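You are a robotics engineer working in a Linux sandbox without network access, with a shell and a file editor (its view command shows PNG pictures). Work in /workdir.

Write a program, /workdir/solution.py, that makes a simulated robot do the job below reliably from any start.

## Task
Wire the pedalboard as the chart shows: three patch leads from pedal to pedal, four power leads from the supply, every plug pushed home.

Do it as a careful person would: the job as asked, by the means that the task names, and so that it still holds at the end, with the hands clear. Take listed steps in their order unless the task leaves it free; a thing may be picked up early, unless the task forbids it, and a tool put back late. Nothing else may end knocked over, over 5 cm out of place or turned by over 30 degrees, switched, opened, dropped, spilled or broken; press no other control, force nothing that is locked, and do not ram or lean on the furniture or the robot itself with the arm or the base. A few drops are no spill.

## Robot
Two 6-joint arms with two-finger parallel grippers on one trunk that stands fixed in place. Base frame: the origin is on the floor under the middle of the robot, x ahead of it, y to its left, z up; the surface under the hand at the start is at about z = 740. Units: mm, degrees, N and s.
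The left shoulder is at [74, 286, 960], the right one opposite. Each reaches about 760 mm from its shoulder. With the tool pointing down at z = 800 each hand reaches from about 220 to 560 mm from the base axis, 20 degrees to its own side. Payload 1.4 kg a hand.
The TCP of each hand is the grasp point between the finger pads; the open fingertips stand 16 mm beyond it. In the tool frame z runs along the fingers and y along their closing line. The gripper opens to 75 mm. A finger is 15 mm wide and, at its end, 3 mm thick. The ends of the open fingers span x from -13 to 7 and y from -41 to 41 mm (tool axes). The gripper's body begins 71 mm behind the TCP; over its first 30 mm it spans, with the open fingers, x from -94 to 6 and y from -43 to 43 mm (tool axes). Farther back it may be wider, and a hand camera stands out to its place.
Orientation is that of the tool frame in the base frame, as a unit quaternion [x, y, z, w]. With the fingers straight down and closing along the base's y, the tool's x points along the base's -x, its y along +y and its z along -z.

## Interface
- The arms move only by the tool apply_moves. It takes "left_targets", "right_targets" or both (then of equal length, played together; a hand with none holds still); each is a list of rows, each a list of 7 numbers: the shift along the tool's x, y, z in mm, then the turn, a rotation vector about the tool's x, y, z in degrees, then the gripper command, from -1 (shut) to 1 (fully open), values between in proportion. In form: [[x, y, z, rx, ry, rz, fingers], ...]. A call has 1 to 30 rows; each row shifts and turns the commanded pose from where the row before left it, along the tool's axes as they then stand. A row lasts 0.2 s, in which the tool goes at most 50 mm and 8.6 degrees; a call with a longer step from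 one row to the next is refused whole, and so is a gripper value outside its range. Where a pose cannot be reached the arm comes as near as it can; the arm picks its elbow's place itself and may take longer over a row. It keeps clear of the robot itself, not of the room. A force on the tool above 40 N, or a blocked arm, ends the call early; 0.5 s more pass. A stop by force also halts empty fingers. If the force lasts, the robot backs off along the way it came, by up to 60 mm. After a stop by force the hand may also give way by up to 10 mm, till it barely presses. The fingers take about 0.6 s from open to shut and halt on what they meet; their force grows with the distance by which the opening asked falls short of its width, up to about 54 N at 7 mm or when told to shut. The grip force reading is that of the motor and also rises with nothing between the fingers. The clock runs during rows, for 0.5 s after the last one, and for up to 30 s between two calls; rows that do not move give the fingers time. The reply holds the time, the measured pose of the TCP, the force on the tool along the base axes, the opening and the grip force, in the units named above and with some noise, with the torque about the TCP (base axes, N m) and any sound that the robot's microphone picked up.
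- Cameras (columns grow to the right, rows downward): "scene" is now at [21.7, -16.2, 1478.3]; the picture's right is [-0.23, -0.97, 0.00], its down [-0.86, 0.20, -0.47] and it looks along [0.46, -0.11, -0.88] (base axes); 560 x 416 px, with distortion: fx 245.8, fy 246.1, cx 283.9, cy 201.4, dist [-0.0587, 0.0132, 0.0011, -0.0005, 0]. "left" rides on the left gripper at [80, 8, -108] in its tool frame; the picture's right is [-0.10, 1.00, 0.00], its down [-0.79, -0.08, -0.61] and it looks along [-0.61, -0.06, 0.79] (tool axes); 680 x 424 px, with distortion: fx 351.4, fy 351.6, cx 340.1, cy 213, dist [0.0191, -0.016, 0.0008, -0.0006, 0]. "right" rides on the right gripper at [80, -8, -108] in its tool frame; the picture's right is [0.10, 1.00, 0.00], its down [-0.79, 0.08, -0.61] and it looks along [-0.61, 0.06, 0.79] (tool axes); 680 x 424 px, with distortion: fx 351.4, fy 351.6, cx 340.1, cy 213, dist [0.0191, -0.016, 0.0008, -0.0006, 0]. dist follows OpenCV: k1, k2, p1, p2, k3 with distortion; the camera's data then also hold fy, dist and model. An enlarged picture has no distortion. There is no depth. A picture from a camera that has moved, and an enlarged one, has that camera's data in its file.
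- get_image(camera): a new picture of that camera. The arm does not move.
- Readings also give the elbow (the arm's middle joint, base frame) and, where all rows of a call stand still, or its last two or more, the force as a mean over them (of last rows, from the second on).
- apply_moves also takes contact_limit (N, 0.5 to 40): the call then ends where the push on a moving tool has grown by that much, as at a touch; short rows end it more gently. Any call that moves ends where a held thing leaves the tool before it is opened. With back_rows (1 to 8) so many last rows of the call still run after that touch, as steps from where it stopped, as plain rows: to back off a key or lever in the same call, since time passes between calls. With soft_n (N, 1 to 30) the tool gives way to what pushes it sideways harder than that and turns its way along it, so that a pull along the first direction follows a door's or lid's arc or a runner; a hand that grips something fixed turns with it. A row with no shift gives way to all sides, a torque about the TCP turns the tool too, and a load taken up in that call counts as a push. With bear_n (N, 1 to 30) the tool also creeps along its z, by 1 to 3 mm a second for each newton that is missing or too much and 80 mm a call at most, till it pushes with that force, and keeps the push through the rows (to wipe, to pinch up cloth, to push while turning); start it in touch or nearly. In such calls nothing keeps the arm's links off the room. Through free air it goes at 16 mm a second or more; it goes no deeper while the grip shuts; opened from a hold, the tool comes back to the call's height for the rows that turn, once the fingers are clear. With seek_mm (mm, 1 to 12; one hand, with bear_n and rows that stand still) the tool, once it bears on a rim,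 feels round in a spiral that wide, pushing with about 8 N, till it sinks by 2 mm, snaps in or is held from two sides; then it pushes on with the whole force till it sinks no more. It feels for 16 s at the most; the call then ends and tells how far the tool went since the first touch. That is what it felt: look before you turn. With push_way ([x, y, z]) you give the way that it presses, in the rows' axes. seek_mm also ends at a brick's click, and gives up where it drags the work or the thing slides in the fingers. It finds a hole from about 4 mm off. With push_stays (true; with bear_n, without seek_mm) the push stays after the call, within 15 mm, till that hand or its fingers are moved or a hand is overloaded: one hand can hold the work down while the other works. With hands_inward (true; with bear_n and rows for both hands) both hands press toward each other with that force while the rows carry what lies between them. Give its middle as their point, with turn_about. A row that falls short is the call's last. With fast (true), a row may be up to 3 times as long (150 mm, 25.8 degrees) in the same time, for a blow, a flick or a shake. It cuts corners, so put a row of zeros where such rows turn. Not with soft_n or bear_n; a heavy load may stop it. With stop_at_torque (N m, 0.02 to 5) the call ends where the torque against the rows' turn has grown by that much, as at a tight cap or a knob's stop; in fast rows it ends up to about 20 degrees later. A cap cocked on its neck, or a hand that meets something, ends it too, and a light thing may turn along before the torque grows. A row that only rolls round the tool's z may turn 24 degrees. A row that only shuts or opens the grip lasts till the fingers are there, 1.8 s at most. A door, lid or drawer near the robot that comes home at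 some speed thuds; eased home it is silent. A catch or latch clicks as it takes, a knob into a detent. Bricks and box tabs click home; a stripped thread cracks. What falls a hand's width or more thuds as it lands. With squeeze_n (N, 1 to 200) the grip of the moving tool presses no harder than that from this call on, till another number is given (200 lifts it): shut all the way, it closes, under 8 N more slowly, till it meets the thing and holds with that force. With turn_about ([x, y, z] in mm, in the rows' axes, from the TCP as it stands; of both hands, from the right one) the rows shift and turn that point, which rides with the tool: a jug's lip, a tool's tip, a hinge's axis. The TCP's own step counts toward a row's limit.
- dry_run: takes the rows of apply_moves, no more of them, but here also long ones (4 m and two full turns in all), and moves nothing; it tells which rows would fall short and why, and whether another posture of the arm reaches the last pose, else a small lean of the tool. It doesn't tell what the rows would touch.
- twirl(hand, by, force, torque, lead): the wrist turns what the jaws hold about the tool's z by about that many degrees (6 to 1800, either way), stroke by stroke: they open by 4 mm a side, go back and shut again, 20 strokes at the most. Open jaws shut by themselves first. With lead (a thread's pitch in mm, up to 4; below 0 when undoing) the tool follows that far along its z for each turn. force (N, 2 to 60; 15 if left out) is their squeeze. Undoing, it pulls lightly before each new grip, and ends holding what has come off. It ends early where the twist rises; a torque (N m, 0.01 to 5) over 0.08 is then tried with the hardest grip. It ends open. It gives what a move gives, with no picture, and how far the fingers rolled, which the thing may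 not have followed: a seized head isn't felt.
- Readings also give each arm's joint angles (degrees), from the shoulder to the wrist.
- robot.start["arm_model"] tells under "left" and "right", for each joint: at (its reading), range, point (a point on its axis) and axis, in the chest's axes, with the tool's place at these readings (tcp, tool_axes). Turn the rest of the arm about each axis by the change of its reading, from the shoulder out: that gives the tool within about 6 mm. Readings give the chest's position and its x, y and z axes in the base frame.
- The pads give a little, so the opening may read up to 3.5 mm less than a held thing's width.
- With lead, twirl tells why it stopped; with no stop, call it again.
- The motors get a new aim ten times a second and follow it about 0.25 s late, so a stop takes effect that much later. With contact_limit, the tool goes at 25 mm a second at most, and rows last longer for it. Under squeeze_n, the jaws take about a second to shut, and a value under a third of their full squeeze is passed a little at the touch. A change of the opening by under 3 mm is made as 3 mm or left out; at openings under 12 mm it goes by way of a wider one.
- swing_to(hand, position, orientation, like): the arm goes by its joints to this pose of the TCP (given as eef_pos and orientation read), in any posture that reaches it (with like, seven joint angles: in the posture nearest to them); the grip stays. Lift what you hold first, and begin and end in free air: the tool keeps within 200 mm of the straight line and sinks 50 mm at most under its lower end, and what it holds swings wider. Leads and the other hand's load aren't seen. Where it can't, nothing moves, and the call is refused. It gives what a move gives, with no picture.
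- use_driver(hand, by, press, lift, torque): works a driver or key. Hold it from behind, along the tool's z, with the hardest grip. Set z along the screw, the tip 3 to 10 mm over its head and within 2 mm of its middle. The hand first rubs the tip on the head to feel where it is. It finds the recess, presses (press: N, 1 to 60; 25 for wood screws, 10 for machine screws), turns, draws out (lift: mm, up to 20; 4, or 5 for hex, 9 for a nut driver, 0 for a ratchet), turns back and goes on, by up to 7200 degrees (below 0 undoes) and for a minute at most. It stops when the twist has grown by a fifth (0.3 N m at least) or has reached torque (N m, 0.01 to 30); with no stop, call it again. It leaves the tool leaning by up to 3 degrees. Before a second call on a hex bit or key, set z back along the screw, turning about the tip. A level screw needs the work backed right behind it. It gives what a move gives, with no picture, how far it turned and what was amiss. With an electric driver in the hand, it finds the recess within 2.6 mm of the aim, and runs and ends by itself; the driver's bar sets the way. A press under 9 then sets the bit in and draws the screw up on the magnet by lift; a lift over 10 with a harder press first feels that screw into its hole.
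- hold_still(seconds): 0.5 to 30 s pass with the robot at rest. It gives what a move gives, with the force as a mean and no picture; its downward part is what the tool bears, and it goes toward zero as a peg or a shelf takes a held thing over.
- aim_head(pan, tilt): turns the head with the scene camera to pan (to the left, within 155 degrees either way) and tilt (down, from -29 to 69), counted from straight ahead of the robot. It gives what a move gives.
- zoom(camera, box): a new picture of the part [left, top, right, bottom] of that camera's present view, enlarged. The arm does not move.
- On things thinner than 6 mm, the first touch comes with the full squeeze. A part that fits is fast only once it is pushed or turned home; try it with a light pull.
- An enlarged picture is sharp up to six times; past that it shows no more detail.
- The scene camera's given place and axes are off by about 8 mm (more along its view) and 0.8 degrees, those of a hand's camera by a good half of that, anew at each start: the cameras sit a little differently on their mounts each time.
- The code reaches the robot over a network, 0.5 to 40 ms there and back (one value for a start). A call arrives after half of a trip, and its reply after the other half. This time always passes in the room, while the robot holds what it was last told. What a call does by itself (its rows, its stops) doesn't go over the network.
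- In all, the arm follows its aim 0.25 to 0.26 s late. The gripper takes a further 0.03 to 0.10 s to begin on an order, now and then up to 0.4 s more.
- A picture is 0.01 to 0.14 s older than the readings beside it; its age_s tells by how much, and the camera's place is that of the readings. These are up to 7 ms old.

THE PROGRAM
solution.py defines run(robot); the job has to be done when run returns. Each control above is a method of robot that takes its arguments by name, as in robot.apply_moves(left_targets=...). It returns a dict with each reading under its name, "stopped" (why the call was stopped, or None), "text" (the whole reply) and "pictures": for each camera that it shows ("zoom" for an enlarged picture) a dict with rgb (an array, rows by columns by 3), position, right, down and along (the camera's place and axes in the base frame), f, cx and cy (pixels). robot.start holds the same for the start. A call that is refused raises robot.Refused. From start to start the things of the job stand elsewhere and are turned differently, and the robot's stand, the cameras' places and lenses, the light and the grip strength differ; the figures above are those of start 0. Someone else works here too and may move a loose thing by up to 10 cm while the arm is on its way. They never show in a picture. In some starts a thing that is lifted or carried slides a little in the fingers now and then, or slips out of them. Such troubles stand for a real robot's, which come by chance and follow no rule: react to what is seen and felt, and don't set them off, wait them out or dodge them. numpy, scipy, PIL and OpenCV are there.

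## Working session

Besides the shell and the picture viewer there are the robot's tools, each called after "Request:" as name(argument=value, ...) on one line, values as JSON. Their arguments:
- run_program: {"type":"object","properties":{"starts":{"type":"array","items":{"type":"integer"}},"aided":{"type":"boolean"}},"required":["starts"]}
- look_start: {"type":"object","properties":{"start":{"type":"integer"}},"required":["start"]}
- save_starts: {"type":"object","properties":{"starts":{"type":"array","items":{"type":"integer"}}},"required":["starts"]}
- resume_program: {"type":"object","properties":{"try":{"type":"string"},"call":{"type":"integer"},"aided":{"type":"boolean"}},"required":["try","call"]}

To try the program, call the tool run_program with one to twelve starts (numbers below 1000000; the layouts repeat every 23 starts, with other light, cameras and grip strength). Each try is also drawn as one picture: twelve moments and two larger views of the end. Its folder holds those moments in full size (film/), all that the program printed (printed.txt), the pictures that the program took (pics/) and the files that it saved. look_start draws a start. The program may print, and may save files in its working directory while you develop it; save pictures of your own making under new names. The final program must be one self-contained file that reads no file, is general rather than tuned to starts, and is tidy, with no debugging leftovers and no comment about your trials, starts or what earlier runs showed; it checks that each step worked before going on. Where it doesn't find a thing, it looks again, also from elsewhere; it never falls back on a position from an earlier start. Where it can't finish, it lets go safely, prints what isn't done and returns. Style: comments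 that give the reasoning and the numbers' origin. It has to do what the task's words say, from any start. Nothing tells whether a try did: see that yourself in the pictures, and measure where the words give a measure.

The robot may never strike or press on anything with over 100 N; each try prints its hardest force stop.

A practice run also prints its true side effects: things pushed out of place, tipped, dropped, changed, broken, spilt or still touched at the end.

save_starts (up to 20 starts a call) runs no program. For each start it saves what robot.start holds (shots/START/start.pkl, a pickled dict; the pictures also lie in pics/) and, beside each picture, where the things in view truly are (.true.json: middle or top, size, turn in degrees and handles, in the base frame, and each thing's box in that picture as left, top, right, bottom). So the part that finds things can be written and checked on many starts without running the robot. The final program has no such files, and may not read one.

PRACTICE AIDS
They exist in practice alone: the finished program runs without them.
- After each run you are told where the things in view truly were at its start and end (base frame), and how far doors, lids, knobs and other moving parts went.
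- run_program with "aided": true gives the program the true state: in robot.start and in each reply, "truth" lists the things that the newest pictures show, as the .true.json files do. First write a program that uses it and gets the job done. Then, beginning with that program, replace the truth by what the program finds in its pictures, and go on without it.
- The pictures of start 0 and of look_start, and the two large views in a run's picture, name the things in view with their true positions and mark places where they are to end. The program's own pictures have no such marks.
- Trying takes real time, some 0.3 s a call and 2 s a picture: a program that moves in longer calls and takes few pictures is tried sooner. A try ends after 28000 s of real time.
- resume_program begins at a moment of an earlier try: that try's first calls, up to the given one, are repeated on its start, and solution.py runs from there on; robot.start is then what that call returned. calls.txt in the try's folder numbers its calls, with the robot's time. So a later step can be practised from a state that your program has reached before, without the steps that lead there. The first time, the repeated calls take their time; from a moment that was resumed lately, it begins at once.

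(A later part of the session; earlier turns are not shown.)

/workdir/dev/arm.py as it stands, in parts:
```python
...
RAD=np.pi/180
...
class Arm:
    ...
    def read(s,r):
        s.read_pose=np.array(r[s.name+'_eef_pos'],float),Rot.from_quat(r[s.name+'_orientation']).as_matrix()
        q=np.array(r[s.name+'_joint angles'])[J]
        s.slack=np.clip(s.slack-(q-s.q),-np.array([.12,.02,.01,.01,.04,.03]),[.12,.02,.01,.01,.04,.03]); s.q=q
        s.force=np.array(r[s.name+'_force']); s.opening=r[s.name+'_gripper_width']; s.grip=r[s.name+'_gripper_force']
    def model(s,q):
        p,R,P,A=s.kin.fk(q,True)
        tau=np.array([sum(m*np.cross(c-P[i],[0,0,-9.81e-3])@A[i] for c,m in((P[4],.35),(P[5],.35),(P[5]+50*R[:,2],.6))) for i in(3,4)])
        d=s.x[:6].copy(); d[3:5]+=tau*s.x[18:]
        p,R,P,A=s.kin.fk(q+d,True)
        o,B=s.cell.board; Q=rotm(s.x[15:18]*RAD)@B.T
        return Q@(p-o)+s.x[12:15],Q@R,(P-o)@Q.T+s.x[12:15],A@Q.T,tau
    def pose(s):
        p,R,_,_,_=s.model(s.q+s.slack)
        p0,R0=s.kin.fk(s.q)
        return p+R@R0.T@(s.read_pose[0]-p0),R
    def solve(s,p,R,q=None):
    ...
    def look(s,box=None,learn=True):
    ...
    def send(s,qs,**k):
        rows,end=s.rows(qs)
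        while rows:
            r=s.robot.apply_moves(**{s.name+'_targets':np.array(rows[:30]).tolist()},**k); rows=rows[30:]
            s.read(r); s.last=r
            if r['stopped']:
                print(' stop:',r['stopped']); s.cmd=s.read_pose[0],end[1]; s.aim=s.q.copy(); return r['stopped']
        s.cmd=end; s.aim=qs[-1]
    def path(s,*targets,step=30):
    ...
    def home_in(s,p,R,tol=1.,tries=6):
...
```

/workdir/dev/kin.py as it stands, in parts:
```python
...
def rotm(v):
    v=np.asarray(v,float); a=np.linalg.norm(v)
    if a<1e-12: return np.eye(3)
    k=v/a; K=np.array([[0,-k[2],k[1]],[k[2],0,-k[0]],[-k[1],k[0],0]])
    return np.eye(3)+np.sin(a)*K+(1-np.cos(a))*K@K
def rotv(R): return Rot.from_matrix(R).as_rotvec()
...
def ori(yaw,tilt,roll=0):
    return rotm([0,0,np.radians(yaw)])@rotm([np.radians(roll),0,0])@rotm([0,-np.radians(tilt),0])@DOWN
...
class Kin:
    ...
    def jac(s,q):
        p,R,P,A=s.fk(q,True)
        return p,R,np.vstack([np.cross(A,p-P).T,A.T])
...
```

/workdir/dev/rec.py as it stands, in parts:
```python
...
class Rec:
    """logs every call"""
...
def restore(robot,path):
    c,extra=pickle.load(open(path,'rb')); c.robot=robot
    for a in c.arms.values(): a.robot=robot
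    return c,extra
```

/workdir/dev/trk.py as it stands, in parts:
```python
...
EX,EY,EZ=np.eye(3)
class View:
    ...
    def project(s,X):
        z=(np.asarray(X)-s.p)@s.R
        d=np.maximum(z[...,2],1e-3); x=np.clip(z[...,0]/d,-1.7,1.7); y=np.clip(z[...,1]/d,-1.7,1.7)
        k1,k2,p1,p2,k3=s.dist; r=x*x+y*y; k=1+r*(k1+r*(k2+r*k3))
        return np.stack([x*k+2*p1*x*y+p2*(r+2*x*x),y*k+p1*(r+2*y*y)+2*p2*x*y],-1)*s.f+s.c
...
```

```bash
cd /workdir; cat dev/arm.py dev/rec.py dev/mont.py
```

```text
import numpy as np, cv2
from kin import *
import trk
from trk import *
RAD=np.pi/180
TABLE=-41.
def yaw_of(R): return np.degrees(np.arctan2(-R[0,1],R[1,1]))
def wrap(a): return (a+180)%360-180
class Arm:
    SPREAD=np.r_[[1,.8,.8,2.5,2.5,3],[4.5]*3,[.4]*3,[12]*3,[.3,.4,1.5],.15,.4]
    def __init__(s,cell,name):
        s.cell=cell; s.robot=cell.robot; s.name=name; s.side=1 if name=='left' else -1
        s.kin=Kin(s.robot.start,name); s.slack=np.zeros(6); s.q=s.kin.at.copy()
        s.x=np.zeros(20); s.x[16]=-.9; s.x[18:]=.3,.9; s.C=np.diag(s.SPREAD**2)
        s.read(s.robot.start); s.cmd=s.read_pose; s.width=75.; s.aim=s.q.copy()
    def read(s,r):
        s.read_pose=np.array(r[s.name+'_eef_pos'],float),Rot.from_quat(r[s.name+'_orientation']).as_matrix()
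        q=np.array(r[s.name+'_joint angles'])[J]
        s.slack=np.clip(s.slack-(q-s.q),-np.array([.12,.02,.01,.01,.04,.03]),[.12,.02,.01,.01,.04,.03]); s.q=q
        s.force=np.array(r[s.name+'_force']); s.opening=r[s.name+'_gripper_width']; s.grip=r[s.name+'_gripper_force']
    def model(s,q):
        p,R,P,A=s.kin.fk(q,True)
        tau=np.array([sum(m*np.cross(c-P[i],[0,0,-9.81e-3])@A[i] for c,m in((P[4],.35),(P[5],.35),(P[5]+50*R[:,2],.6))) for i in(3,4)])
        d=s.x[:6].copy(); d[3:5]+=tau*s.x[18:]
        p,R,P,A=s.kin.fk(q+d,True)
        o,B=s.cell.board; Q=rotm(s.x[15:18]*RAD)@B.T
        return Q@(p-o)+s.x[12:15],Q@R,(P-o)@Q.T+s.x[12:15],A@Q.T,tau
    def pose(s):
        p,R,_,_,_=s.model(s.q+s.slack)
        p0,R0=s.kin.fk(s.q)
        return p+R@R0.T@(s.read_pose[0]-p0),R
    def solve(s,p,R,q=None):
        if q is None:
            foot=s.model(s.q)[2][0]; az=np.degrees(np.arctan2(p[1]-foot[1],p[0]-foot[0]))
            q=np.array([-s.side*az,30,100,40,90,s.side*wrap(yaw_of(R)-az)])
        q=np.array(q,float)
        for it in range(40):
            a,Q,P,A,_=s.model(q)
            e=np.r_[p-a,200*rotv(R@Q.T)]
            if np.linalg.norm(e)<0.05: break
            Jm=np.vstack([np.cross(A,a-P).T,200*A.T])
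            d=np.degrees(np.linalg.solve(Jm.T@Jm+25*np.eye(6),Jm.T@e))
            q+=d*min(1,20/np.abs(d).max()); q[2]=max(q[2],5)
        return q,(s.kin.margin(q) if np.linalg.norm(e)<0.5 else -99)
    def place(s,v):
        p,R=s.pose(); p0,R0=s.read_pose[0],s.kin.fk(s.q)[1]
        M=R@rotm(s.x[9:12]*RAD)@R0.T
        v.p=p+M@(v.given[0]-p0)+R@s.x[6:9]; v.R=M@v.given[1]
    def sens(s,v):
        p,R,P,A,tau=s.model(s.q)
        turn=lambda a,o:np.vstack([np.cross(a,v.p-o).T,a.T])*RAD; shift=lambda a:np.vstack([a.T,0*a.T])
        Jq=turn(A,P)
        return np.hstack([Jq,shift(R.T),turn(R.T,p),shift(np.eye(3)),turn(np.eye(3),s.x[12:15]),Jq[:,3:5]*tau])
    def look(s,box=None,learn=True):
        r=s.robot.get_image(camera=s.name) if box is None else s.robot.zoom(camera=s.name,box=[float(b) for b in box])
        v=View(list(r['pictures'].values())[0]); v.given=v.p,v.R; s.place(v); v.marks=0
        if not learn: return v
        Jm=s.sens(v); N=np.diag(np.r_[[.35]*3,[.1*RAD]*3]**2); C=Jm@s.C@Jm.T+N
        p0,R0=v.p,v.R; first=np.sqrt(np.trace(C[3:,3:]))>RAD
        a=track(v,sp=np.sqrt(np.trace(C[:3,:3])),sr=np.sqrt(np.trace(C[3:,3:]))/RAD,reaches=(32,10,3) if first else (8,3))
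        if a is None or (a[2]<3).sum()<(10 if first else 5):
            v.p,v.R=p0,R0; print('no board',a and len(a[2])); return v
        m,H,n=a; v.marks=(n<3).sum(); p1,R1=v.p,v.R
        Cm=np.linalg.inv(H+np.diag([1e-2]*3+[100]*3)); x0=s.x.copy()
        for it in range(4):
            s.place(v); Jm=s.sens(v); e=np.r_[p1-v.p,rotv(R1@v.R.T)]
            if it==0: e0=e
            Kg=s.C@Jm.T@np.linalg.inv(Jm@s.C@Jm.T+N+Cm); s.x=x0+Kg@(e+Jm@(s.x-x0))
        s.C=s.C-Kg@Jm@s.C; s.place(v)
        print(' look',s.name,v.marks,'inn',e0[:3].round(1),(e0[3:]/RAD).round(2),'res',e[:3].round(1),(e[3:]/RAD).round(2))
        return v
    def rows(s,qs):
        out=[]; p,R=s.cmd
        for q in qs:
            p1,R1=s.kin.fk(q); rv=rotv(R.T@R1); n=int(max(1,np.ceil(np.linalg.norm(p1-p)/49),np.ceil(np.linalg.norm(rv)/RAD/8.5)))
            for i in range(n):
                out.append([*((R@rotm(rv*i/n)).T@(p1-p)/n),*(rv/n/RAD),s.width/37.5-1])
            p,R=p1,R1
        return out,(p,R)
    def send(s,qs,**k):
        rows,end=s.rows(qs)
        while rows:
            r=s.robot.apply_moves(**{s.name+'_targets':np.array(rows[:30]).tolist()},**k); rows=rows[30:]
            s.read(r); s.last=r
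            if r['stopped']:
                print(' stop:',r['stopped']); s.cmd=s.read_pose[0],end[1]; s.aim=s.q.copy(); return r['stopped']
        s.cmd=end; s.aim=qs[-1]
    def path(s,*targets,step=30):
        qs=[]; q=s.aim; p,R=s.model(q)[:2]
        for p1,R1 in targets:
            p1=np.array(p1,float); y0=yaw_of(R); dy=wrap(yaw_of(R1)-y0)
            q1=s.solve(p1,R1)[0]
            turn=s.side*((q1[5]-q[5])-(q1[0]-q[0])); dy+=360*round((turn-dy)/360)
            rest=rotv((rotm(EZ*dy*RAD)@R).T@R1)
            n=int(max(1,np.ceil(np.linalg.norm(p1-p)/step),np.ceil((abs(dy)+np.linalg.norm(rest)/RAD)/7)))
            for t in np.arange(1,n+1)/n:
                q,m=s.solve(p+t*(p1-p),rotm(EZ*dy*t*RAD)@R@rotm(rest*t),q); qs.append(q)
                if m<0: print(' path margin',m,q.round())
            p,R=p1,R1
        return qs
    def go(s,*targets,step=30,still=1,**k):
        qs=s.path(*targets,step=step); return s.send(qs+[qs[-1]]*still,**k)
    def home_in(s,p,R,tol=1.,tries=6):
        goal=s.solve(p,R,s.q)[0]
        for i in range(tries):
            e=p-s.pose()[0]
            if np.linalg.norm(e)<tol and np.abs(goal-s.q).max()<1: break
            d=goal-s.q-s.slack
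            lag=np.array([.25,.38,.2,.3,.3,.25])
            want=goal+lag*np.tanh(d/.12)+[0,.1,-.15,0,0,0]
            s.send([want,want])
        print(' home',i,(s.pose()[0]-p).round(1))
    def jaws(s,w,wait=3,**k):
        s.width=w; return s.send([s.aim]*wait,**k)
class Cell:
    def __init__(s,robot):
        s.robot=robot; s.board=(np.array([480.,0,781]),np.eye(3))
        s.arms={h:Arm(s,h) for h in('left','right')}
    def park(s,a):
        o,B=s.board; a.go((B.T@(np.array([170,480*a.side,1000])-o),B.T@ori(30*a.side,0)))
    def scene(s,X=None):
        r=s.robot.get_image(camera='scene') if X is None else s.robot.zoom(camera='scene',box=[float(b) for b in box_round(s.wide,X)])
        v=View(list(r['pictures'].values())[0])
        if hasattr(s,'head'): v.p,v.R=s.head
        return v
    def setup(s):
        for a in s.arms.values(): s.park(a)
        s.robot.aim_head(pan=0,tilt=62)
        v=s.wide=s.scene(); sc,o,B=find_board(v); pg,Rg=v.p,v.R
        v.p,v.R=s.head=(v.p-o)@B,B.T@v.R
        z=s.scene(np.array([[x,y,z] for x in(-10,130) for y in(-300,300) for z in(-40,30)]))
        track(z,8,1); v.p,v.R=s.head=z.p,z.R
        B=Rg@z.R.T; o=pg-B@z.p; o[2]=781; s.board=o,rotm([0,0,rotv(B)[2]]); print('board',o,np.degrees(rotv(B)))
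    def calibrate(s,a):
        y=a.side
        for p,yaw,tilt in(((-40,140*y,150),0,10),((-120,200*y,70),-60*y,25),((-50,120*y,40),0,25),((-130,60*y,70),60*y,25)):
            a.width=30; a.go((p,ori(yaw,tilt)),still=2); a.look()
        print(a.x.round(2),np.sqrt(np.diag(a.C)).round(2))
import pickle, numpy as np
np.set_printoptions(precision=2,suppress=True,linewidth=200)
class Rec:
    """logs every call"""
    def __init__(s,robot): s.r=robot; s.start=robot.start; s.Refused=robot.Refused; s.log=[]; s.truth=robot.start.get('truth'); s.n=0
    def __getattr__(s,n):
        def f(**k):
            r=getattr(s.r,n)(**k); s.n+=1
            if r.get('truth'): s.truth=r['truth']
            return r
        return f
def checkpoint(c,robot,name,**extra):
    keep={}
    c.robot=None
    for a in c.arms.values(): a.robot=None
    pickle.dump((c,extra),open(f'ck_{name}.pkl','wb')); print('CHECKPOINT',name,robot.n)
    c.robot=robot
    for a in c.arms.values(): a.robot=robot
def restore(robot,path):
    c,extra=pickle.load(open(path,'rb')); c.robot=robot
    for a in c.arms.values(): a.robot=robot
    return c,extra
import sys, cv2, numpy as np
def mont(files, cols, out, scale=1.0, crop=None, labels=None):
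    ims=[]
    for i,f in enumerate(files):
        im=cv2.imread(f) if isinstance(f,str) else f
        if crop: im=im[crop[1]:crop[3],crop[0]:crop[2]]
        if scale!=1: im=cv2.resize(im,None,fx=scale,fy=scale,interpolation=cv2.INTER_CUBIC if scale>1 else cv2.INTER_AREA)
        im=im.copy()
        lab=labels[i] if labels else (f[-34:] if isinstance(f,str) else str(i))
        cv2.putText(im,lab,(3,12),0,0.42,(0,0,0),3);cv2.putText(im,lab,(3,12),0,0.42,(0,255,255),1)
        ims.append(im)
    h=max(i.shape[0] for i in ims); w=max(i.shape[1] for i in ims)
    rows=(len(ims)+cols-1)//cols
    M=np.zeros((rows*h,cols*w,3),np.uint8)
    for i,im in enumerate(ims):
        M[i//cols*h:i//cols*h+im.shape[0],i%cols*w:i%cols*w+im.shape[1]]=im
    cv2.imwrite(out,M)
if __name__=='__main__':
    mont(sys.argv[4:],int(sys.argv[2]),sys.argv[1],float(sys.argv[3]))
```

```bash
cd /workdir; cat runs/010_start0/printed.txt | cut -c1-250 | head -90; ls runs/010_start0 runs/010_start0/pics | head -80
```

```text
 look right 11 inn [ 0.6 -0.5  0.2] [-0.03  0.07 -0.05] res [ 0.1 -0.1  0.1] [-0.    0.06 -0.04]
 home 1 [ 0.  -0.2 -0.7]
grip 8.8 53.9 [ 0.27  0.55 -0.66] [-0.9  0.8  1.4]
tip [-19.13   0.18  25.8 ]
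 look right 24 inn [-0.8  1.   0.8] [-0.08  0.02  0.12] res [-0.2  0.5  0.5] [-0.07  0.02  0.12]
   T 35 [('plug', [-64.3, -14.5, 17.0], 90), ('plug', [-124.4, -170.6, -35.0], 86)]
 look left 10 inn [-0.5 -0.6  0.4] [-0.16  0.03  0.03] res [-0.1  0.1  0.4] [-0.02  0.09  0.02]
 look right 19 inn [-0.1 -0.2 -0.2] [-0.05  0.02  0.01] res [-0.  -0.1 -0.1] [-0.03  0.01  0.01]
 home 3 [-0.7 -0.1  0.1]
 look right 20 inn [-0.3  0.1 -0.2] [-0.01  0.01  0.09] res [-0.2  0.1 -0.1] [-0.01  0.01  0.07]
   T 44 [('plug', [-28.2, -13.4, 2.0], 90), ('plug', [-124.2, -165.6, -35.0], 90)]
CHECKPOINT pre 44
 home 5 [-0.3  0.6 -0.3]
off [0, 3] (array([ -3.3, -14.3,   2.7]), array([-0.4, -0.6,  0.1]))
     (array([ -1.1, -13.5,   4.8]), array([-3.4, -2.6,  1.1])) []
     (array([  0. , -14.1,   3.5]), array([-1.2,  0.2,  0.3])) []
     (array([ -0. , -14.1,   1.8]), array([-3. , -0.3, -0.7])) []
     (array([  0.5, -15.7,   0. ]), array([-3.5, -0.9, -0.5])) []
 home 5 [-0.5 -0.1 -1.8]
off [0, -3] (array([ -3.6, -15.1,  -4.9]), array([-0.2,  0.2, -0.1]))
     (array([  0.5, -15.3,  -1.5]), array([-1.4,  0.2, -0.9])) []
     (array([  0.6, -15.2,  -1.5]), array([-2.3, -0.3,  0.6])) []
     (array([  1. , -15.7,  -1.5]), array([-2.7, -0.5,  0.3])) []
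     (array([  1.7, -15.7,  -1.8]), array([-4.2, -0.3,  1.8])) []
 home 4 [-0.   0.3 -0.2]
off [3, 0] (array([ -3. , -11.7,  -0.2]), array([-0.8, -0.5,  0.3]))
     (array([ -0.2, -11. ,   1.7]), array([-1.6, -1.6,  1.5])) []
     (array([ -0. , -11.4,   0.4]), array([-2. , -0.6, -0.2])) []
     (array([  0. , -11.7,  -1.3]), array([-2. ,  0. , -0.3])) []
     (array([ -0.1, -11.8,  -2.3]), array([-5.7, -1.2,  0.6])) []
 home 5 [-0.9  0.5 -1.3]
off [0, 2] (array([ -3.9, -14.5,   0.6]), array([ 0.1,  0.4, -0.2]))
     (array([ -1.2, -14.2,   3.1]), array([-1.6,  0.7, -0.3])) []
     (array([ -0.3, -14.6,   3.2]), array([-3.7, -0.9,  0.2])) []
     (array([  0.3, -14.9,   0.9]), array([-5.8, -1.1,  0.7])) []
     (array([  1.7, -15.9,  -0.4]), array([-5.7, -1. ,  1.2])) []
 home 5 [-0.9 -0.6 -0.4]
off [0, -2] (array([ -3.9, -15.6,  -2.5]), array([-0.9, -0.2,  0.1]))
     (array([  0.1, -15.3,  -0.3]), array([-1. ,  0.1,  0.9])) []
     (array([  0.5, -15.3,  -0.8]), array([-5. , -2.4,  1.9])) []
     (array([  0.9, -15.1,  -0.6]), array([-3.5, -1.3,  0.9])) []
     (array([  2.3, -15.5,  -0.6]), array([-4. , -1.5,  1.5])) []
 home 5 [-0.7 -1.3 -1. ]
off [2, 0] (array([ -3.8, -14.4,  -1.1]), array([-0.1, -0.5,  0.4]))
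     (array([ -0.6, -12.5,   1.8]), array([-2. ,  0. ,  0.9])) []
     (array([  0.3, -12.5,  -0.1]), array([-2.4, -1.4,  1. ])) []
     (array([  0.2, -12.6,  -1.6]), array([-2.8, -0.7, -0.2])) []
     (array([  0.4, -13. ,  -1.8]), array([-2.4, -0.9,  0.9])) []
 home 5 [-1.1  0.1 -1.5]
off [-2, 0] (array([ -4.1, -16.8,  -1.5]), array([ 0.1, -0.7, -0.1]))
     (array([ -1.6, -16.6,  -0.1]), array([-2.4,  0.5,  0.5])) []
     (array([  0.3, -15.7,  -0.5]), array([-5.7, -2. ,  1.1])) []
     (array([  0.7, -15.9,  -0.3]), array([-2.9, -0.9,  0.4])) []
     (array([  1.5, -16. ,  -0.4]), array([-4.1,  0.1,  0.9])) []
 home 5 [-0.2 -0.5 -0.3]
off [0, 0] (array([ -3.3, -15.4,  -0.3]), array([-0.6, -0.9,  0.6]))
     (array([ -0.5, -14.6,   0.1]), array([-4.5, -2.2,  0.2])) []
     (array([  0.3, -15.4,  -0.4]), array([-1.8, -1.8,  1. ])) []
     (array([  1.1, -15.6,  -0.5]), array([-3.6, -1.1,  1.6])) []
     (array([  1.9, -15.7,  -0.4]), array([-4.1, -2. ,  1.7])) []
     (array([  1. , -15.7,  -0.5]), array([-1.2, -0.4, -2. ])) []
     (array([  1.1, -15.4,  -0.1]), array([-2.1, -0.7, -0.7])) []
     (array([  1.3, -15.1,  -0.1]), array([-2.5, -0.5,  0.1])) []
     (array([  1.6, -15.7,  -0.7]), array([-4.9, -1.8,  1.2])) []
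     (array([  1.8, -15.7,  -0.5]), array([-2.8, -1.5,  1.4])) []
     (array([  2.3, -15.7,  -0.5]), array([-5.8, -2. ,  1.6])) []
     (array([  2.9, -15.9,  -0.6]), array([-6.4, -1.6,  2.4])) []
     (array([  3.2, -15.9,  -0.6]), array([-6.3, -1.6,  4.5])) []
     (array([  3.5, -16. ,  -0.7]), array([-5. , -0.8,  4.3])) []
     (array([  3.7, -16.1,  -0.8]), array([-8.4, -1. ,  6.3])) []
     (array([  3.9, -16.2,  -0.9]), array([-8.1, -0.7,  4.5])) []
     (array([  4.1, -16.1,  -1.1]), array([-8.8, -1.9,  7. ])) []
     (array([  4.2, -16.2,  -0.8]), array([-8.8, -1.6,  8.3])) []
     (array([  4.4, -16.3,  -1. ]), array([-11. ,  -1.9,   8.5])) []
 look right 19 inn [-1.2  0.   0.5] [-0.01  0.02  0.19] res [-0.9 -0.   0.4] [-0.01  0.01  0.17]
   T 146 [('plug', [-20.3, -14.8, 4.0], 79), ('plug', [-126.0, -161.5, -35.0], 87)]
 look left 8 inn [-0.1  0.3  0.2] [-0.07 -0.    0.05] res [-0.1  0.2  0.2] [-0.03  0.01  0.04]
runs/010_start0:
calls.txt
ck_pre.pkl
film
film.png
pics
printed.txt
side.pkl
solution.py

runs/010_start0/pics:
034_right.json
034_right.png
035_zoom.json
035_zoom.png
038_zoom.json
038_zoom.png
040_zoom.json
040_zoom.png
044_right.json
044_right.png
045_zoom.json
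045_zoom.png
046_left.json
046_left.png
047_zoom.json
047_zoom.png
050_right.json
050_right.png
054_right.json
054_right.png
055_zoom.json
055_zoom.png
170_right.json
170_right.png
171_zoom.json
171_zoom.png
172_left.json
172_left.png
173_zoom.json
173_zoom.png
174_zoom.json
174_zoom.png
```

View /workdir/start0/pics/000_scene.png

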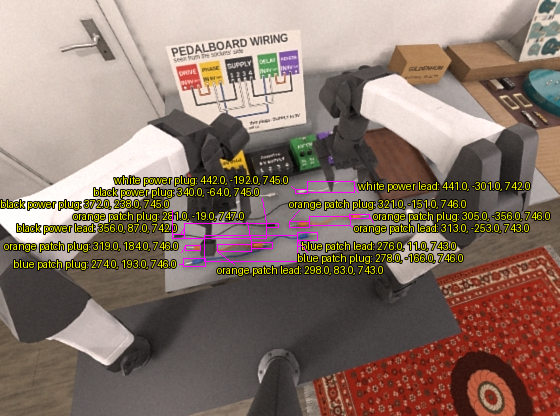

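```bash
cd /workdir; P=runs/010_start0/pics; python3 dev/mont.py dev/m1.png 3 0.75 $P/035_zoom.png $P/038_zoom.png $P/040_zoom.png $P/045_zoom.png $P/047_zoom.png $P/055_zoom.png $P/171_zoom.png $P/173_zoom.png $P/174_zoom.png; python3 -c "
import cv2
for n in ['035','038','047','174']: print(cv2.imread('$P/%s_zoom.png'%n).shape)"
```

```text
(423, 680, 3)
(423, 680, 3)
(423, 680, 3)
(414, 560, 3)
```

View /workdir/dev/m1.png

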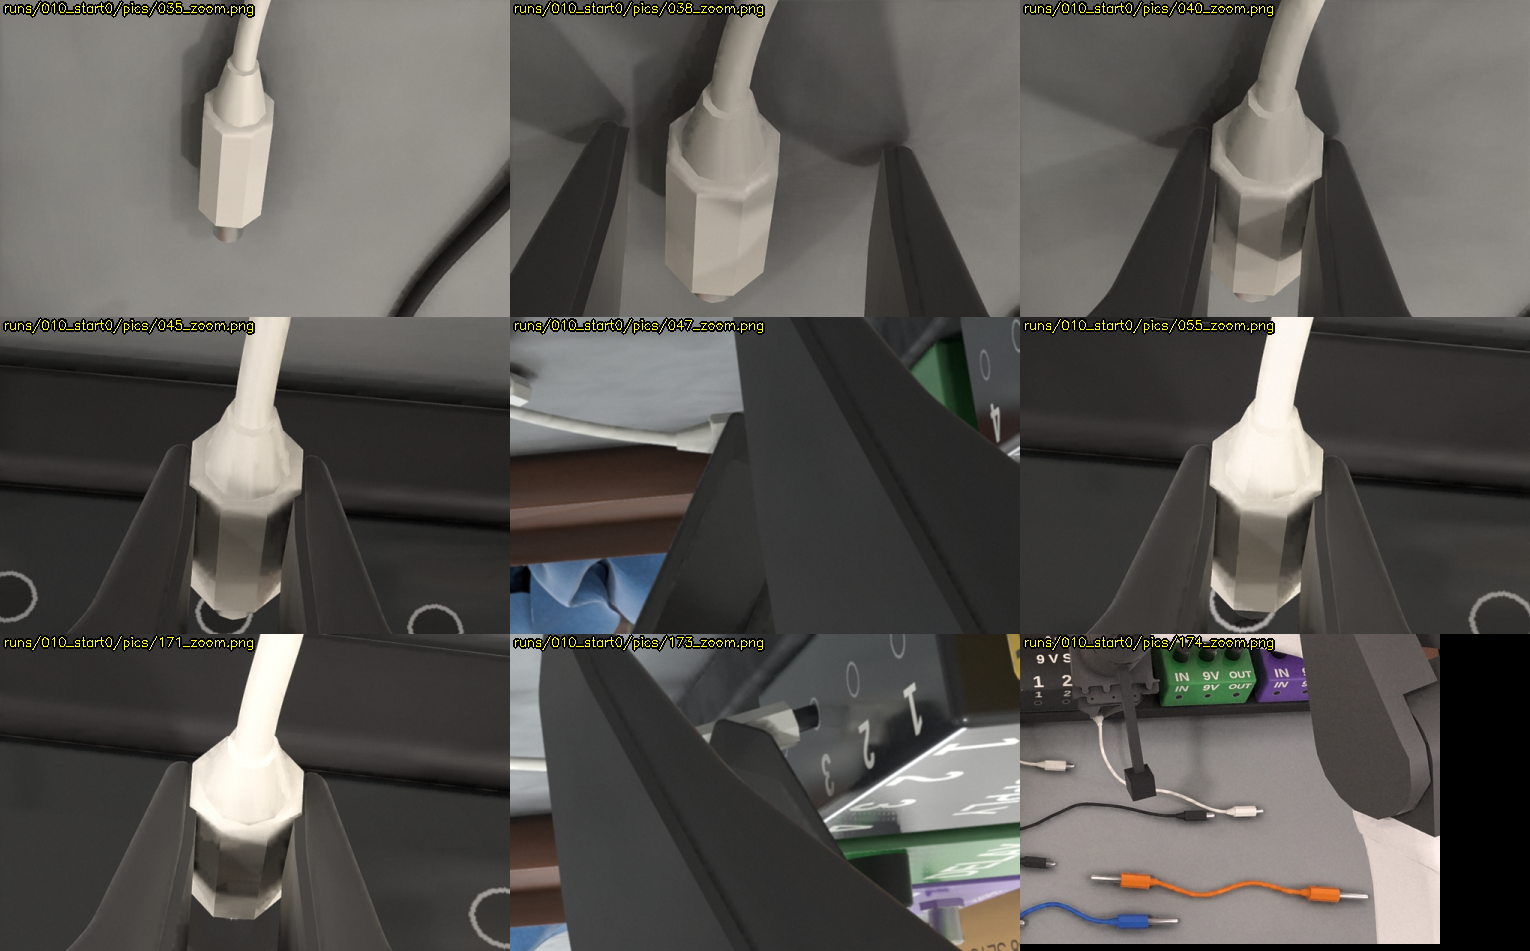

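```bash
cd /workdir; tail -8 runs/010_start0/calls.txt | cut -c1-400; python3 -c "
import pickle,numpy as np
s=pickle.load(open('shots/0/start.pkl','rb'))
print(s.keys())
m=s['arm_model']['right']
for k,v in m.items(): print(k,v)
print(s['text'][:1500])
"
```

```text
142 147.8 s apply_moves
143 148.6 s apply_moves
144 149.3 s apply_moves
145 149.4 s get_image
146 149.5 s zoom
147 149.6 s get_image
148 149.7 s zoom
149 149.7 s zoom
dict_keys(['stopped', 'text', 't', 'left_eef_pos', 'left_orientation', 'left_force', 'left_ft_torque', 'left_gripper_width', 'left_gripper_force', 'left_joint angles', 'left_elbow', 'right_eef_pos', 'right_orientation', 'right_force', 'right_ft_torque', 'right_gripper_width', 'right_gripper_force', 'right_joint angles', 'right_elbow', 'chest position', 'chest axes', 'head pan, tilt', 'pictures', 'arm_model'])
at [9.68, 4.42, 0.0, 99.7, 75.67, 89.77, 9.68]
range [[-148.0, 173.0], [-88.0, 118.0], [0.0, 0.0], [2.0, 175.0], [-88.0, 88.0], [2.0, 178.0], [-118.0, 118.0]]
point [[60.0, -300.0, -40.9], [79.7, -296.6, 0.0], [79.7, -296.6, 0.0], [99.8, -293.2, 263.2], [348.4, -250.8, 261.6], [387.6, -244.1, 187.8], [348.8, -250.6, 152.3]]
axis [[0.0, 0.0, 1.0], [-0.1682, 0.9858, 0.0], [0.0, 0.0, 0.0], [-0.1682, 0.9858, 0.0], [-0.1682, 0.9858, 0.0], [-0.9857, -0.1682, -0.0037], [0.0029, 0.0045, -1.0]]
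slides [False, False, False, False, False, False, False]
tcp [305.2, -250.0, 21.2]
tool_axes [[-1.0, -0.0001, -0.0029], [-0.0001, 1.0, 0.0045], [0.0029, 0.0045, -1.0]]
t: 0.0
left_eef_pos: [267.9, 56.3, 980.8]
left_orientation: [0.001, 1.0, 0.003, 0.001]
left_force: [0.2, 0.2, 0.0]
left_ft_torque: [0.0, -0.01, 0.0]
left_gripper_width: 75.0
left_gripper_force: 0.1
left_joint angles: [44.2, 17.4, 0.0, 84.3, 78.4, 90.3, 44.1]
left_elbow: [131.0, 231.0, 1212.0]
right_eef_pos: [305.3, -250.0, 981.3]
right_orientation: [0.0, 1.0, 0.003, 0.002]
right_force: [-0.2, -0.4, -0.3]
right_ft_torque: [0.06, 0.0, -0.04]
right_gripper_width: 75.0
right_gripper_force: 0.0
right_joint angles: [9.7, 4.4, 0.0, 99.7, 75.7, 89.8, 9.7]
right_elbow: [100.1, -292.9, 1223.0]
chest position: [-0.2, 0.2, 959.8]
chest axes: [[1.0, 0.0004, 0.0], [-0.0004, 1.0, 0.0], [0.0, 0.0, 1.0]]
head pan, tilt: [-13.4, 61.8]
```

```bash
cd /workdir; cat > solution.py <<'EOF'
import sys; sys.path.insert(0,'/workdir/dev')
from arm import *
from rec import *
def tb(P):
    o,B=np.array([514.5,-115.2,781]),rotm([0,0,2.95*RAD]); return (np.array(P)-o)@B
def say(r): return [l for l in r['text'].split('\n') if not l.startswith(('left','right','t:','chest','head'))]
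def run(robot):
    robot=Rec(robot); c,ex=restore(robot,'/workdir/runs/010_start0/ck_pre.pkl'); robot.n=44; tip=ex['tip']
    a=c.arms['right']; l=c.arms['left']
    def show(name='white'):
        print('   T',robot.n,[(t['name'][-4:],tb(t['centre']).round(1).tolist(),t.get('tilt')) for t in robot.truth if name in t['name'] and t['centre'][1]<-80 and 'plug' in t['name']])
    S=np.array([0,-15.7,-.5]); R=ori(0,30); log=[]
    def where():
        p,Q=a.pose(); _,_,Jm=a.kin.jac(a.q); W=np.r_[a.force,np.array(a.last['right_ft_torque'])*1000]; tau=Jm.T@W/1000
        log.append((a.q.copy(),a.aim.copy(),tau,W))
        print('tip',(p+Q@tip).round(1),'rot',(rotv(Q@R.T)/RAD).round(1),'F',a.force,'dq',(a.aim-a.q).round(1),'tau',tau.round(2),say(a.last))
    T=S-R@tip
    a.home_in(T+[-3,0,0],R,tol=.7); where()
    goal=a.solve(T+[2,0,0],R,a.q)[0]
    _,_,P,A,_=a.model(goal); Jp=np.cross(A,S-P)/1000
    K=np.array([80,80,80,40,10,10])*RAD
    for F in (1,2,3,4,6,8,10,12,14,16,18,20,23,26,30):
        x=(a.pose()[0]+a.pose()[1]@tip)[0]
        goal=a.solve(T+[max(x,0)+1,0,0],R,a.q)[0]
        want=goal+Jp@[F,0,0]/K
        a.send([want]*3); print(F,end=' '); where()
        if x>8 or a.last['stopped']: break
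    a.look(); a.look([270,130,390,205],learn=False); show()
    v=l.look(); uv=v.project(a.pose()[0]+[10,0,0]); z=l.look([uv[0]-57,uv[1]-35,uv[0]+57,uv[1]+35],learn=False)
    pickle.dump(log,open('log.pkl','wb'))
EOF
```

```text
(no output)
```

Request:
resume_program(try="010_start0", call=44, aided=true)

```text
start 0: the program ran to its end; ended at 83 s after 21 calls; force stops 0; side effects: pb power b a is still touched; picture: runs/011_start0/film.png
truly, at the start (base frame, mm): orange patch lead middle [298.0, 83.0, 743.0]; orange patch plug middle [319.0, 184.0, 746.0], turned -54.0 degrees; orange patch plug middle [281.0, -19.0, 747.0], turned 136.0 degrees; orange patch lead middle [313.0, -253.0, 743.0]; orange patch plug middle [321.0, -151.0, 746.0], turned -164.0 degrees; orange patch plug middle [305.0, -356.0, 746.0], turned -164.0 degrees; blue patch lead middle [276.0, 11.0, 743.0]; blue patch plug middle [274.0, 193.0, 746.0], turned 168.0 degrees; blue patch plug middle [278.0, -166.0, 746.0], turned -165.0 degrees; black power lead middle [356.0, 87.0, 742.0]; black power plug middle [372.0, 238.0, 745.0], turned -176.0 degrees; black power plug middle [340.0, -64.0, 745.0], turned -176.0 degrees; white power lead middle [441.0, -301.0, 742.0]; white power plug middle [442.0, -192.0, 745.0], turned -167.0 degrees; white power plug middle [440.0, -410.0, 745.0], turned -169.0 degrees; white power lead middle [459.0, 19.0, 742.0]
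truly, at the end (base frame, mm): orange patch lead middle [298.0, 83.0, 743.0]; orange patch plug middle [319.0, 184.0, 746.0], turned -54.0 degrees; orange patch plug middle [281.0, -19.0, 747.0], turned 136.0 degrees; orange patch lead middle [313.0, -253.0, 743.0]; orange patch plug middle [321.0, -151.0, 746.0], turned -164.0 degrees; orange patch plug middle [305.0, -356.0, 746.0], turned -164.0 degrees; blue patch lead middle [276.0, 11.0, 743.0]; blue patch plug middle [274.0, 193.0, 746.0], turned 168.0 degrees; blue patch plug middle [278.0, -166.0, 746.0], turned -165.0 degrees; black power lead middle [356.0, 87.0, 742.0]; black power plug middle [372.0, 238.0, 745.0], turned -176.0 degrees; black power plug middle [340.0, -64.0, 745.0], turned -176.0 degrees; white power lead middle [418.0, -185.0, 767.0]; white power plug middle [489.0, -136.0, 793.0], turned -154.0 degrees; white power plug middle [398.0, -286.0, 746.0], turned -174.0 degrees; white power lead middle [459.0, 19.0, 742.0]
  0.1] F [-1.7 -0.8  0.5] dq [-0.3  0.4 -0.8 -0.1  0.2 -0.1] tau [-0.09 -0.    0.48  0.3   0.06  0.01] []
2 tip [  0.1 -14.3   2.1] rot [-0.1 -0.1  0. ] F [-1.7  0.2 -1.1] dq [-0.4  0.2 -0.7 -0.9  0.5 -0.2] tau [ 0.38  0.7   0.86  0.41 -0.15  0.  ] []
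3 tip [  0.4 -15.    2.2] rot [-0.2  0.1 -0. ] F [-3.5  0.  -1. ] dq [-0.4 -0.  -0.7 -1.6  0.8 -0.1] tau [ 0.59  0.92  1.47  0.79 -0.21  0.01] []
4 tip [  0.3 -14.8   2.7] rot [-0.2  0.2 -0. ] F [-4.3 -0.7  0.4] dq [-0.5 -0.1 -0.7 -2.3  1.  -0.1] tau [ 0.44  0.47  1.44  0.91 -0.14 -0.04] []
6 tip [  0.6 -15.3   3.2] rot [-0.2  0.3 -0. ] F [-4.1 -0.4 -0.5] dq [-0.7 -0.4 -0.9 -3.4  1.6 -0.1] tau [ 0.57  0.85  1.62  0.94 -0.23 -0.05] []
8 tip [  1.1 -15.7   4.2] rot [-0.4  0.4 -0.2] F [-3.5  1.8  0.2] dq [-0.8 -0.6 -1.2 -4.4  2.2 -0.1] tau [ 1.38  0.42  1.    0.68 -0.52  0.06] []
10 tip [  1.4 -16.    4.4] rot [-0.4  0.4 -0.2] F [-5.2  1.  -1. ] dq [-1.1 -0.7 -1.9 -5.   2.8 -0.2] tau [ 1.34  1.16  1.96  1.12 -0.53  0.02] []
12 tip [  1.5 -16.4   4.9] rot [-0.4  0.2 -0.3] F [-4.9  1.2 -2.2] dq [-1.3 -0.9 -2.4 -5.6  3.3 -0.3] tau [ 1.41  1.6   2.15  1.11 -0.58  0.01] []
14 tip [  2.  -17.5   6.2] rot [-0.7  0.5 -0.5] F [-7.3  0.8 -1.6] dq [-1.4 -1.1 -2.4 -7.1  3.7 -0.3] tau [ 1.59  1.74  2.88  1.64 -0.67  0.05] []
16 tip [  2.4 -19.2   7.4] rot [-0.8  0.8 -0.5] F [-9.1  1.5 -2.6] dq [-1.4 -1.3 -2.7 -8.5  4.5 -0.1] tau [ 2.18  2.37  3.67  2.02 -0.85  0.05] []
18 tip [  2.5 -19.3   8.2] rot [-0.8  0.8 -0.7] F [-7.8  2.3 -3. ] dq [-1.7 -1.4 -3.1 -9.3  5.  -0.3] tau [ 2.31  2.39  3.3   1.78 -0.91  0.08] []
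20 tip [  2.9 -20.    9. ] rot [-1.   1.  -0.7] F [-9.5  1.4 -3. ] dq [ -1.9  -1.7  -3.4 -10.4   5.5  -0.2] tau [ 2.21  2.62  3.95  2.17 -0.95  0.08] []
23 tip [  3.4 -21.1  10.5] rot [-1.3  1.1 -0.9] F [-10.9   1.1  -3.6] dq [ -2.1  -1.9  -3.8 -12.1   6.2  -0.2] tau [ 2.32  3.11  4.65  2.56 -1.    0.04] []
 stop: stopped in row 3 (right hand): the arm was blocked; the commanded pose is now the measured one
26 tip [ -8.4 -21.5   6.7] rot [-1.4  4.2 -0.3] F [ 0.3  0.1 -0.1] dq [0. 0. 0. 0. 0. 0.] tau [ 0.02  0.04 -0.04 -0.02 -0.07 -0.  ] ['stops so far: 1', 'stopped in row 3 (right hand): the arm was blocked; the commanded pose is now the measured one']
 look right 20 inn [-1.  -0.  -0.3] [-0.02  0.17  0.14] res [-0.7 -0.  -0.2] [-0.01  0.14  0.12]
   T 63 [('plug', [-27.5, -19.4, 11.0], 87), ('plug', [-125.1, -164.6, -35.0], 90)]
 look left 10 inn [0.1 0.1 0.1] [-0.   -0.    0.03] res [0.  0.1 0.1] [0.   0.   0.02]
```

```bash
cd /workdir; tail -40 runs/009_start0/printed.txt | cut -c1-700; tail -22 runs/009_start0/solution.py
```

```text
 look right 23 inn [-5.5 -0.2  2. ] [-0.15  0.36  0.26] res [ 0.1 -0.1 -0.1] [ 0.02 -0.02  0.1 ]
 look right 26 inn [-0.1  0.3  0.1] [-0.12 -0.03 -0.05] res [0.  0.  0.1] [-0.02 -0.   -0.01]
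 look right 19 inn [-0.6  0.5  0.1] [-0.45 -0.25  0.12] res [ 0.1 -0.   0.5] [-0.06  0.07  0.03]
[ 0.95  0.77 -0.04 -0.05  2.74 -0.93 -2.78  5.9  -0.27 -0.5  -0.19 -0.05 -6.36 14.84  7.41 -0.06 -0.8  -0.    0.31  0.73] [0.72 0.43 0.43 0.37 0.13 0.45 1.49 0.5  3.01 0.13 0.12 0.4  2.9  5.69 5.06 0.15 0.34 0.73 0.13 0.36]
 look left 38 inn [-7.7 12.5 -6.2] [ 0.02 -2.4  -4.28] res [-0.1  0.  -0. ] [-0.   -0.02 -0.  ]
 look left 20 inn [-6.2 -2.4  3.5] [-0.3  -0.62  0.14] res [ 0.1 -0.   0.6] [-0.03  0.1   0.05]
 look left 27 inn [ 0.8 -0.  -0.2] [-0.07 -0.08 -0.03] res [-0.   0.  -0.2] [-0.02 -0.06 -0.01]
 path margin -0.4311934190527609 [ 49.  62.  40.  88. 113. 111.]
 path margin -8.8585436137502 [ 50.  66.  30.  97. 112. 120.]
 look left 18 inn [ 0.2 -0.7  0.8] [-0.17 -0.3  -0.34] res [-0.1  0.2  0.4] [-0.05 -0.01 -0.13]
[  0.21   0.64  -0.12  -3.27   0.59  -4.73  -0.39  -1.56   3.13  -0.12  -0.09   0.09 -17.01  11.39   5.47  -0.09  -0.61   0.52   0.33   0.71] [0.68 0.39 0.37 0.28 0.17 0.46 1.29 0.62 3.12 0.15 0.11 0.4  5.1  5.09 4.96 0.22 0.29 0.68 0.14 0.37]
CHECKPOINT cal 23
 look right 8 inn [ 0.5 -1.   0.3] [-0.04 -0.12 -0.05] res [ 0.2 -0.2  0.3] [ 0.   -0.02 -0.03]
 home 1 [-0.4 -0.5  0.3]
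grip 11.7 53.9 [-0.64 -0.36  0.1 ] [-0.5 -1.   0.3]
 look right 29 inn [0.1 0.3 0.5] [ 0.03 -0.06 -0.02] res [0.1 0.2 0.3] [ 0.01 -0.03 -0.01]
   T 32 [('lead', [-245.0, -3.4, -1.0], None, None), ('plug', [-147.3, -12.4, 26.0], -90.0, 90), ('plug', [-333.4, 11.2, -55.0], -172.0, 52)]
 look left 11 inn [-0.5 -0.9  0.5] [-0.17  0.03  0.03] res [-0.1  0.1  0.5] [-0.03  0.09  0.01]
   T 34 [('lead', [-245.0, -3.4, -1.0], None, None), ('plug', [-147.3, -12.4, 26.0], -90.0, 90), ('plug', [-333.4, 11.2, -55.0], -172.0, 52)]
tip [-28.18   8.56  27.17]
 look right 21 inn [0.1 0.3 0.2] [-0.03  0.15  0.05] res [0.1 0.2 0.2] [-0.03  0.12  0.04]
 home 2 [-0.6 -0.1 -0.6]
 look right 18 inn [-0.1  0.  -0.1] [-0.02  0.17 -0.05] res [-0.  0. -0.] [-0.01  0.14 -0.04]
   T 41 [('lead', [-139.4, -150.0, -18.0], None, None), ('plug', [-37.8, -160.3, -2.0], -105.0, 90), ('plug', [-236.0, -121.0, -34.0], -166.0, 82)]
CHECKPOINT pre 41
t: 79.0
left_eef_pos: [244.1, 478.2, 991.7]
left_orientation: [-0.249, 0.968, -0.018, -0.023]
left_force: [-0.1, -0.9, -0.6]
left_mean force: [-0.73, -0.92, -0.58]
left_ft_torque: [0.02, -0.05, -0.03]
left_gripper_width: 75.0
left_gripper_force: 0.0
left_joint angles: [-42.2, 8.9, 0.0, 93.0, 81.5, 89.4, -13.4]
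left_elbow: [104.8, 340.9, 1221.0]
right_eef_pos: [501.5, -283.8, 792.5]
right_orientati None
tip at [  16.51 -168.44   -1.58] [-5.1 -1.   3.3]
 look right 18 inn [-1.6 -0.  -0.3] [-0.12  0.43  0.  ] res [-0.8  0.  -0. ] [-0.1   0.36  0.01]
   T 43 [('lead', [-119.5, -152.1, -17.0], None, None), ('plug', [-18.8, -161.2, 0.0], -4.0, 91), ('plug', [-218.4, -128.9, -34.0], -168.0, 82)]
    def show(name='orange'):
        print('   T',robot.n,[(t['name'][-4:],tb(t['centre']).round(1).tolist(),t.get('yaw'),t.get('tilt')) for t in robot.truth if name in t['name'] and t['centre'][1]<-100])
    l.width=75; l.go(([-150,230,60],ori(-90,40)))
    checkpoint(c,robot,'cal')
    P=tb([321,-151,746.5]); Q=tb([305,-356,746.5]); d=(P-Q)/np.linalg.norm(P-Q); yaw=np.degrees(np.arctan2(d[1],d[0]))
    R=ori(yaw,25); G=P-d*14
    a.width=30; a.go((G+[0,0,45],R),still=2); v=a.look()
    T=G; T[2]=TABLE+19
    a.go((T+[0,0,6],R)); a.home_in(T,R)
    a.jaws(0,5); print('grip',a.opening,a.grip,a.pose()[0]-T,a.force)
    a.go((T+[0,0,30],R)); a.go(([-150,-20,40],ori(0,25)),still=2); va=a.look(); za=a.look([250,110,420,214],learn=False); show()
    v=l.look(); uv=v.project(a.pose()[0]+[10,0,20]); z=l.look([uv[0]-85,uv[1]-53,uv[0]+85,uv[1]+53],learn=False); show()
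    pickle.dump((z,a.pose(),za),open('side.pkl','wb'))
    c.park(l)
    p,R=a.pose(); P=[tb(t['centre']) for t in robot.truth if t['name']=='orange patch plug' and t['centre'][2]>770][0]
    tip=R.T@(P+[33,0,0]-p); print('tip',tip); tip[1]=0
    S=np.array([0,-168,0.]); R=ori(0,25)
    a.go((S-R@tip+[-15,0,25],R),(S-R@tip+[-6,0,0],R)); a.look(); a.home_in(S-R@tip+[-4,0,0],R); v=a.look(); a.look([250,110,420,214],learn=False); show()
    checkpoint(c,robot,'pre',tip=tip)
    r=robot.apply_moves(right_targets=[[0,0,0,0,0,0,-1]]*5,bear_n=30,seek_mm=4,push_way=(R.T@EX).tolist()); a.read(r); print(r['text'][:400],r['stopped'])
    p,R=a.pose(); print('tip at',p+R@tip,a.force); a.look(); show()
    c.scene(np.array([[-150,-250,-41],[-150,-80,-41],[50,-250,30],[50,-80,30]]))
```

```bash
cd /workdir; cat > solution.py <<'EOF'
import sys; sys.path.insert(0,'/workdir/dev')
from arm import *
from rec import *
def tb(P):
    o,B=np.array([514.5,-115.2,781]),rotm([0,0,2.95*RAD]); return (np.array(P)-o)@B
def say(r): return [l for l in r['text'].split('\n') if not l.startswith(('left','right','t:','chest','head'))]
def run(robot):
    robot=Rec(robot); c,ex=restore(robot,'/workdir/runs/010_start0/ck_pre.pkl'); robot.n=44; tip=ex['tip']
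    a=c.arms['right']; l=c.arms['left']
    def show(name='white'):
        print('   T',robot.n,[(t['name'][-4:],tb(t['centre']).round(1).tolist(),t.get('tilt')) for t in robot.truth if name in t['name'] and t['centre'][1]<-80 and 'plug' in t['name']])
    S=np.array([0,-15.7,-1.]); R=ori(0,30); log=[]
    def where():
        p,Q=a.pose(); _,_,Jm=a.kin.jac(a.q); W=np.r_[a.force,np.array(a.last['right_ft_torque'])*1000]; tau=Jm.T@W/1000
        log.append((a.q.copy(),a.aim.copy(),tau,W))
        print('t',a.last['t'],'tip',(p+Q@tip).round(1),'rot',(rotv(Q@R.T)/RAD).round(1),'F',a.force,'tau',tau.round(2),a.opening,say(a.last))
    def side():
        a.look(learn=False); a.look([270,130,390,205],learn=False); show()
        v=l.look(learn=False); uv=v.project(a.pose()[0]+[10,0,0]); z=l.look([uv[0]-57,uv[1]-35,uv[0]+57,uv[1]+35],learn=False)
    T=S-R@tip
    a.home_in(T+[-2,0,0],R,tol=.7); where()
    def bear(n,**k):
        r=a.last=robot.apply_moves(right_targets=[[0,0,0,0,0,0,-1]]*n,push_way=(R.T@EX).tolist(),**k); a.read(r); where()
    bear(5,bear_n=20,seek_mm=3); side()
    bear(15,bear_n=15,push_stays=True); side()
    bear(15,bear_n=30,push_stays=True); side()
    bear(15,bear_n=30); side()
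    pickle.dump(log,open('log.pkl','wb'))
EOF
```

```text
(no output)
```

Request:
resume_program(try="010_start0", call=44, aided=true)

```text
start 0: the program ran to its end; ended at 94 s after 24 calls; force stops 0; side effects: pb power b a is still touched; pb board is still touched; picture: runs/012_start0/film.png
truly, at the start (base frame, mm): orange patch lead middle [298.0, 83.0, 743.0]; orange patch plug middle [319.0, 184.0, 746.0], turned -54.0 degrees; orange patch plug middle [281.0, -19.0, 747.0], turned 136.0 degrees; orange patch lead middle [313.0, -253.0, 743.0]; orange patch plug middle [321.0, -151.0, 746.0], turned -164.0 degrees; orange patch plug middle [305.0, -356.0, 746.0], turned -164.0 degrees; blue patch lead middle [276.0, 11.0, 743.0]; blue patch plug middle [274.0, 193.0, 746.0], turned 168.0 degrees; blue patch plug middle [278.0, -166.0, 746.0], turned -165.0 degrees; black power lead middle [356.0, 87.0, 742.0]; black power plug middle [372.0, 238.0, 745.0], turned -176.0 degrees; black power plug middle [340.0, -64.0, 745.0], turned -176.0 degrees; white power lead middle [441.0, -301.0, 742.0]; white power plug middle [442.0, -192.0, 745.0], turned -167.0 degrees; white power plug middle [440.0, -410.0, 745.0], turned -169.0 degrees; white power lead middle [459.0, 19.0, 742.0]
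truly, at the end (base frame, mm): orange patch lead middle [298.0, 83.0, 743.0]; orange patch plug middle [319.0, 184.0, 746.0], turned -54.0 degrees; orange patch plug middle [281.0, -19.0, 747.0], turned 136.0 degrees; orange patch lead middle [313.0, -253.0, 743.0]; orange patch plug middle [321.0, -151.0, 746.0], turned -164.0 degrees; orange patch plug middle [305.0, -356.0, 746.0], turned -164.0 degrees; blue patch lead middle [276.0, 11.0, 743.0]; blue patch plug middle [274.0, 193.0, 746.0], turned 168.0 degrees; blue patch plug middle [278.0, -166.0, 746.0], turned -165.0 degrees; black power lead middle [356.0, 87.0, 742.0]; black power plug middle [372.0, 238.0, 745.0], turned -176.0 degrees; black power plug middle [340.0, -64.0, 745.0], turned -176.0 degrees; white power lead middle [422.0, -187.0, 783.0]; white power plug middle [491.0, -132.0, 790.0], turned -167.0 degrees; white power plug middle [398.0, -284.0, 748.0], turned -131.0 degrees; white power lead middle [459.0, 19.0, 742.0]
 home 4 [0.4 0.5 0.1]
t 67.2 tip [ -1.6 -15.2  -0.9] rot [-0.1 -0.   0.1] F [-2.2 -1.7  1.1] tau [-0.36 -0.01  0.74  0.56  0.13 -0.06] 8.8 []
t 85.7 tip [  6.6 -16.3  -4.3] rot [-1.9 12.6  1.8] F [-11.5  -0.3   8.5] tau [ 1.77 -2.09  1.53  2.34 -0.57  0.02] 8.8 ['the right tool went since the first touch: [3.9, -0.3, 2.6]']
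   T 51 [('plug', [-19.3, -15.8, 3.0], 80), ('plug', [-124.1, -164.6, -35.0], 87)]
t 89.4 tip [  7.  -16.5  -5.9] rot [-3.1 16.1  1.9] F [-17.2  -2.    9.1] tau [ 1.84 -1.85  2.87  3.47 -0.53  0.11] 8.8 []
   T 56 [('plug', [-19.3, -15.8, 3.0], 80), ('plug', [-124.1, -164.6, -35.0], 87)]
t 92.9 tip [-20.5 -21.6  -3.8] rot [-5.2 36.6  1.9] F [ 4.1  2.2 -0.7] tau [ 0.24 -0.47 -1.05 -1.18 -0.12  0.09] 8.8 ['stops so far: 1', 'stopped in row 14 (right hand): the arm was blocked (hand on something outside); the commanded pose is now the measured one']
   T 61 [('plug', [-36.5, -18.9, 7.0], 62), ('plug', [-125.1, -163.6, -33.0], 73)]
t 94.2 tip [ -4.2 -16.5  -5.8] rot [-4.8 34.9  2.4] F [-10.   -1.6   6.1] tau [ 0.89 -2.21 -0.12  1.68 -0.33  0.04] 8.8 ['stops so far: 1']
   T 66 [('plug', [-24.3, -15.6, 9.0], 63), ('plug', [-125.0, -162.6, -33.0], 74)]
```

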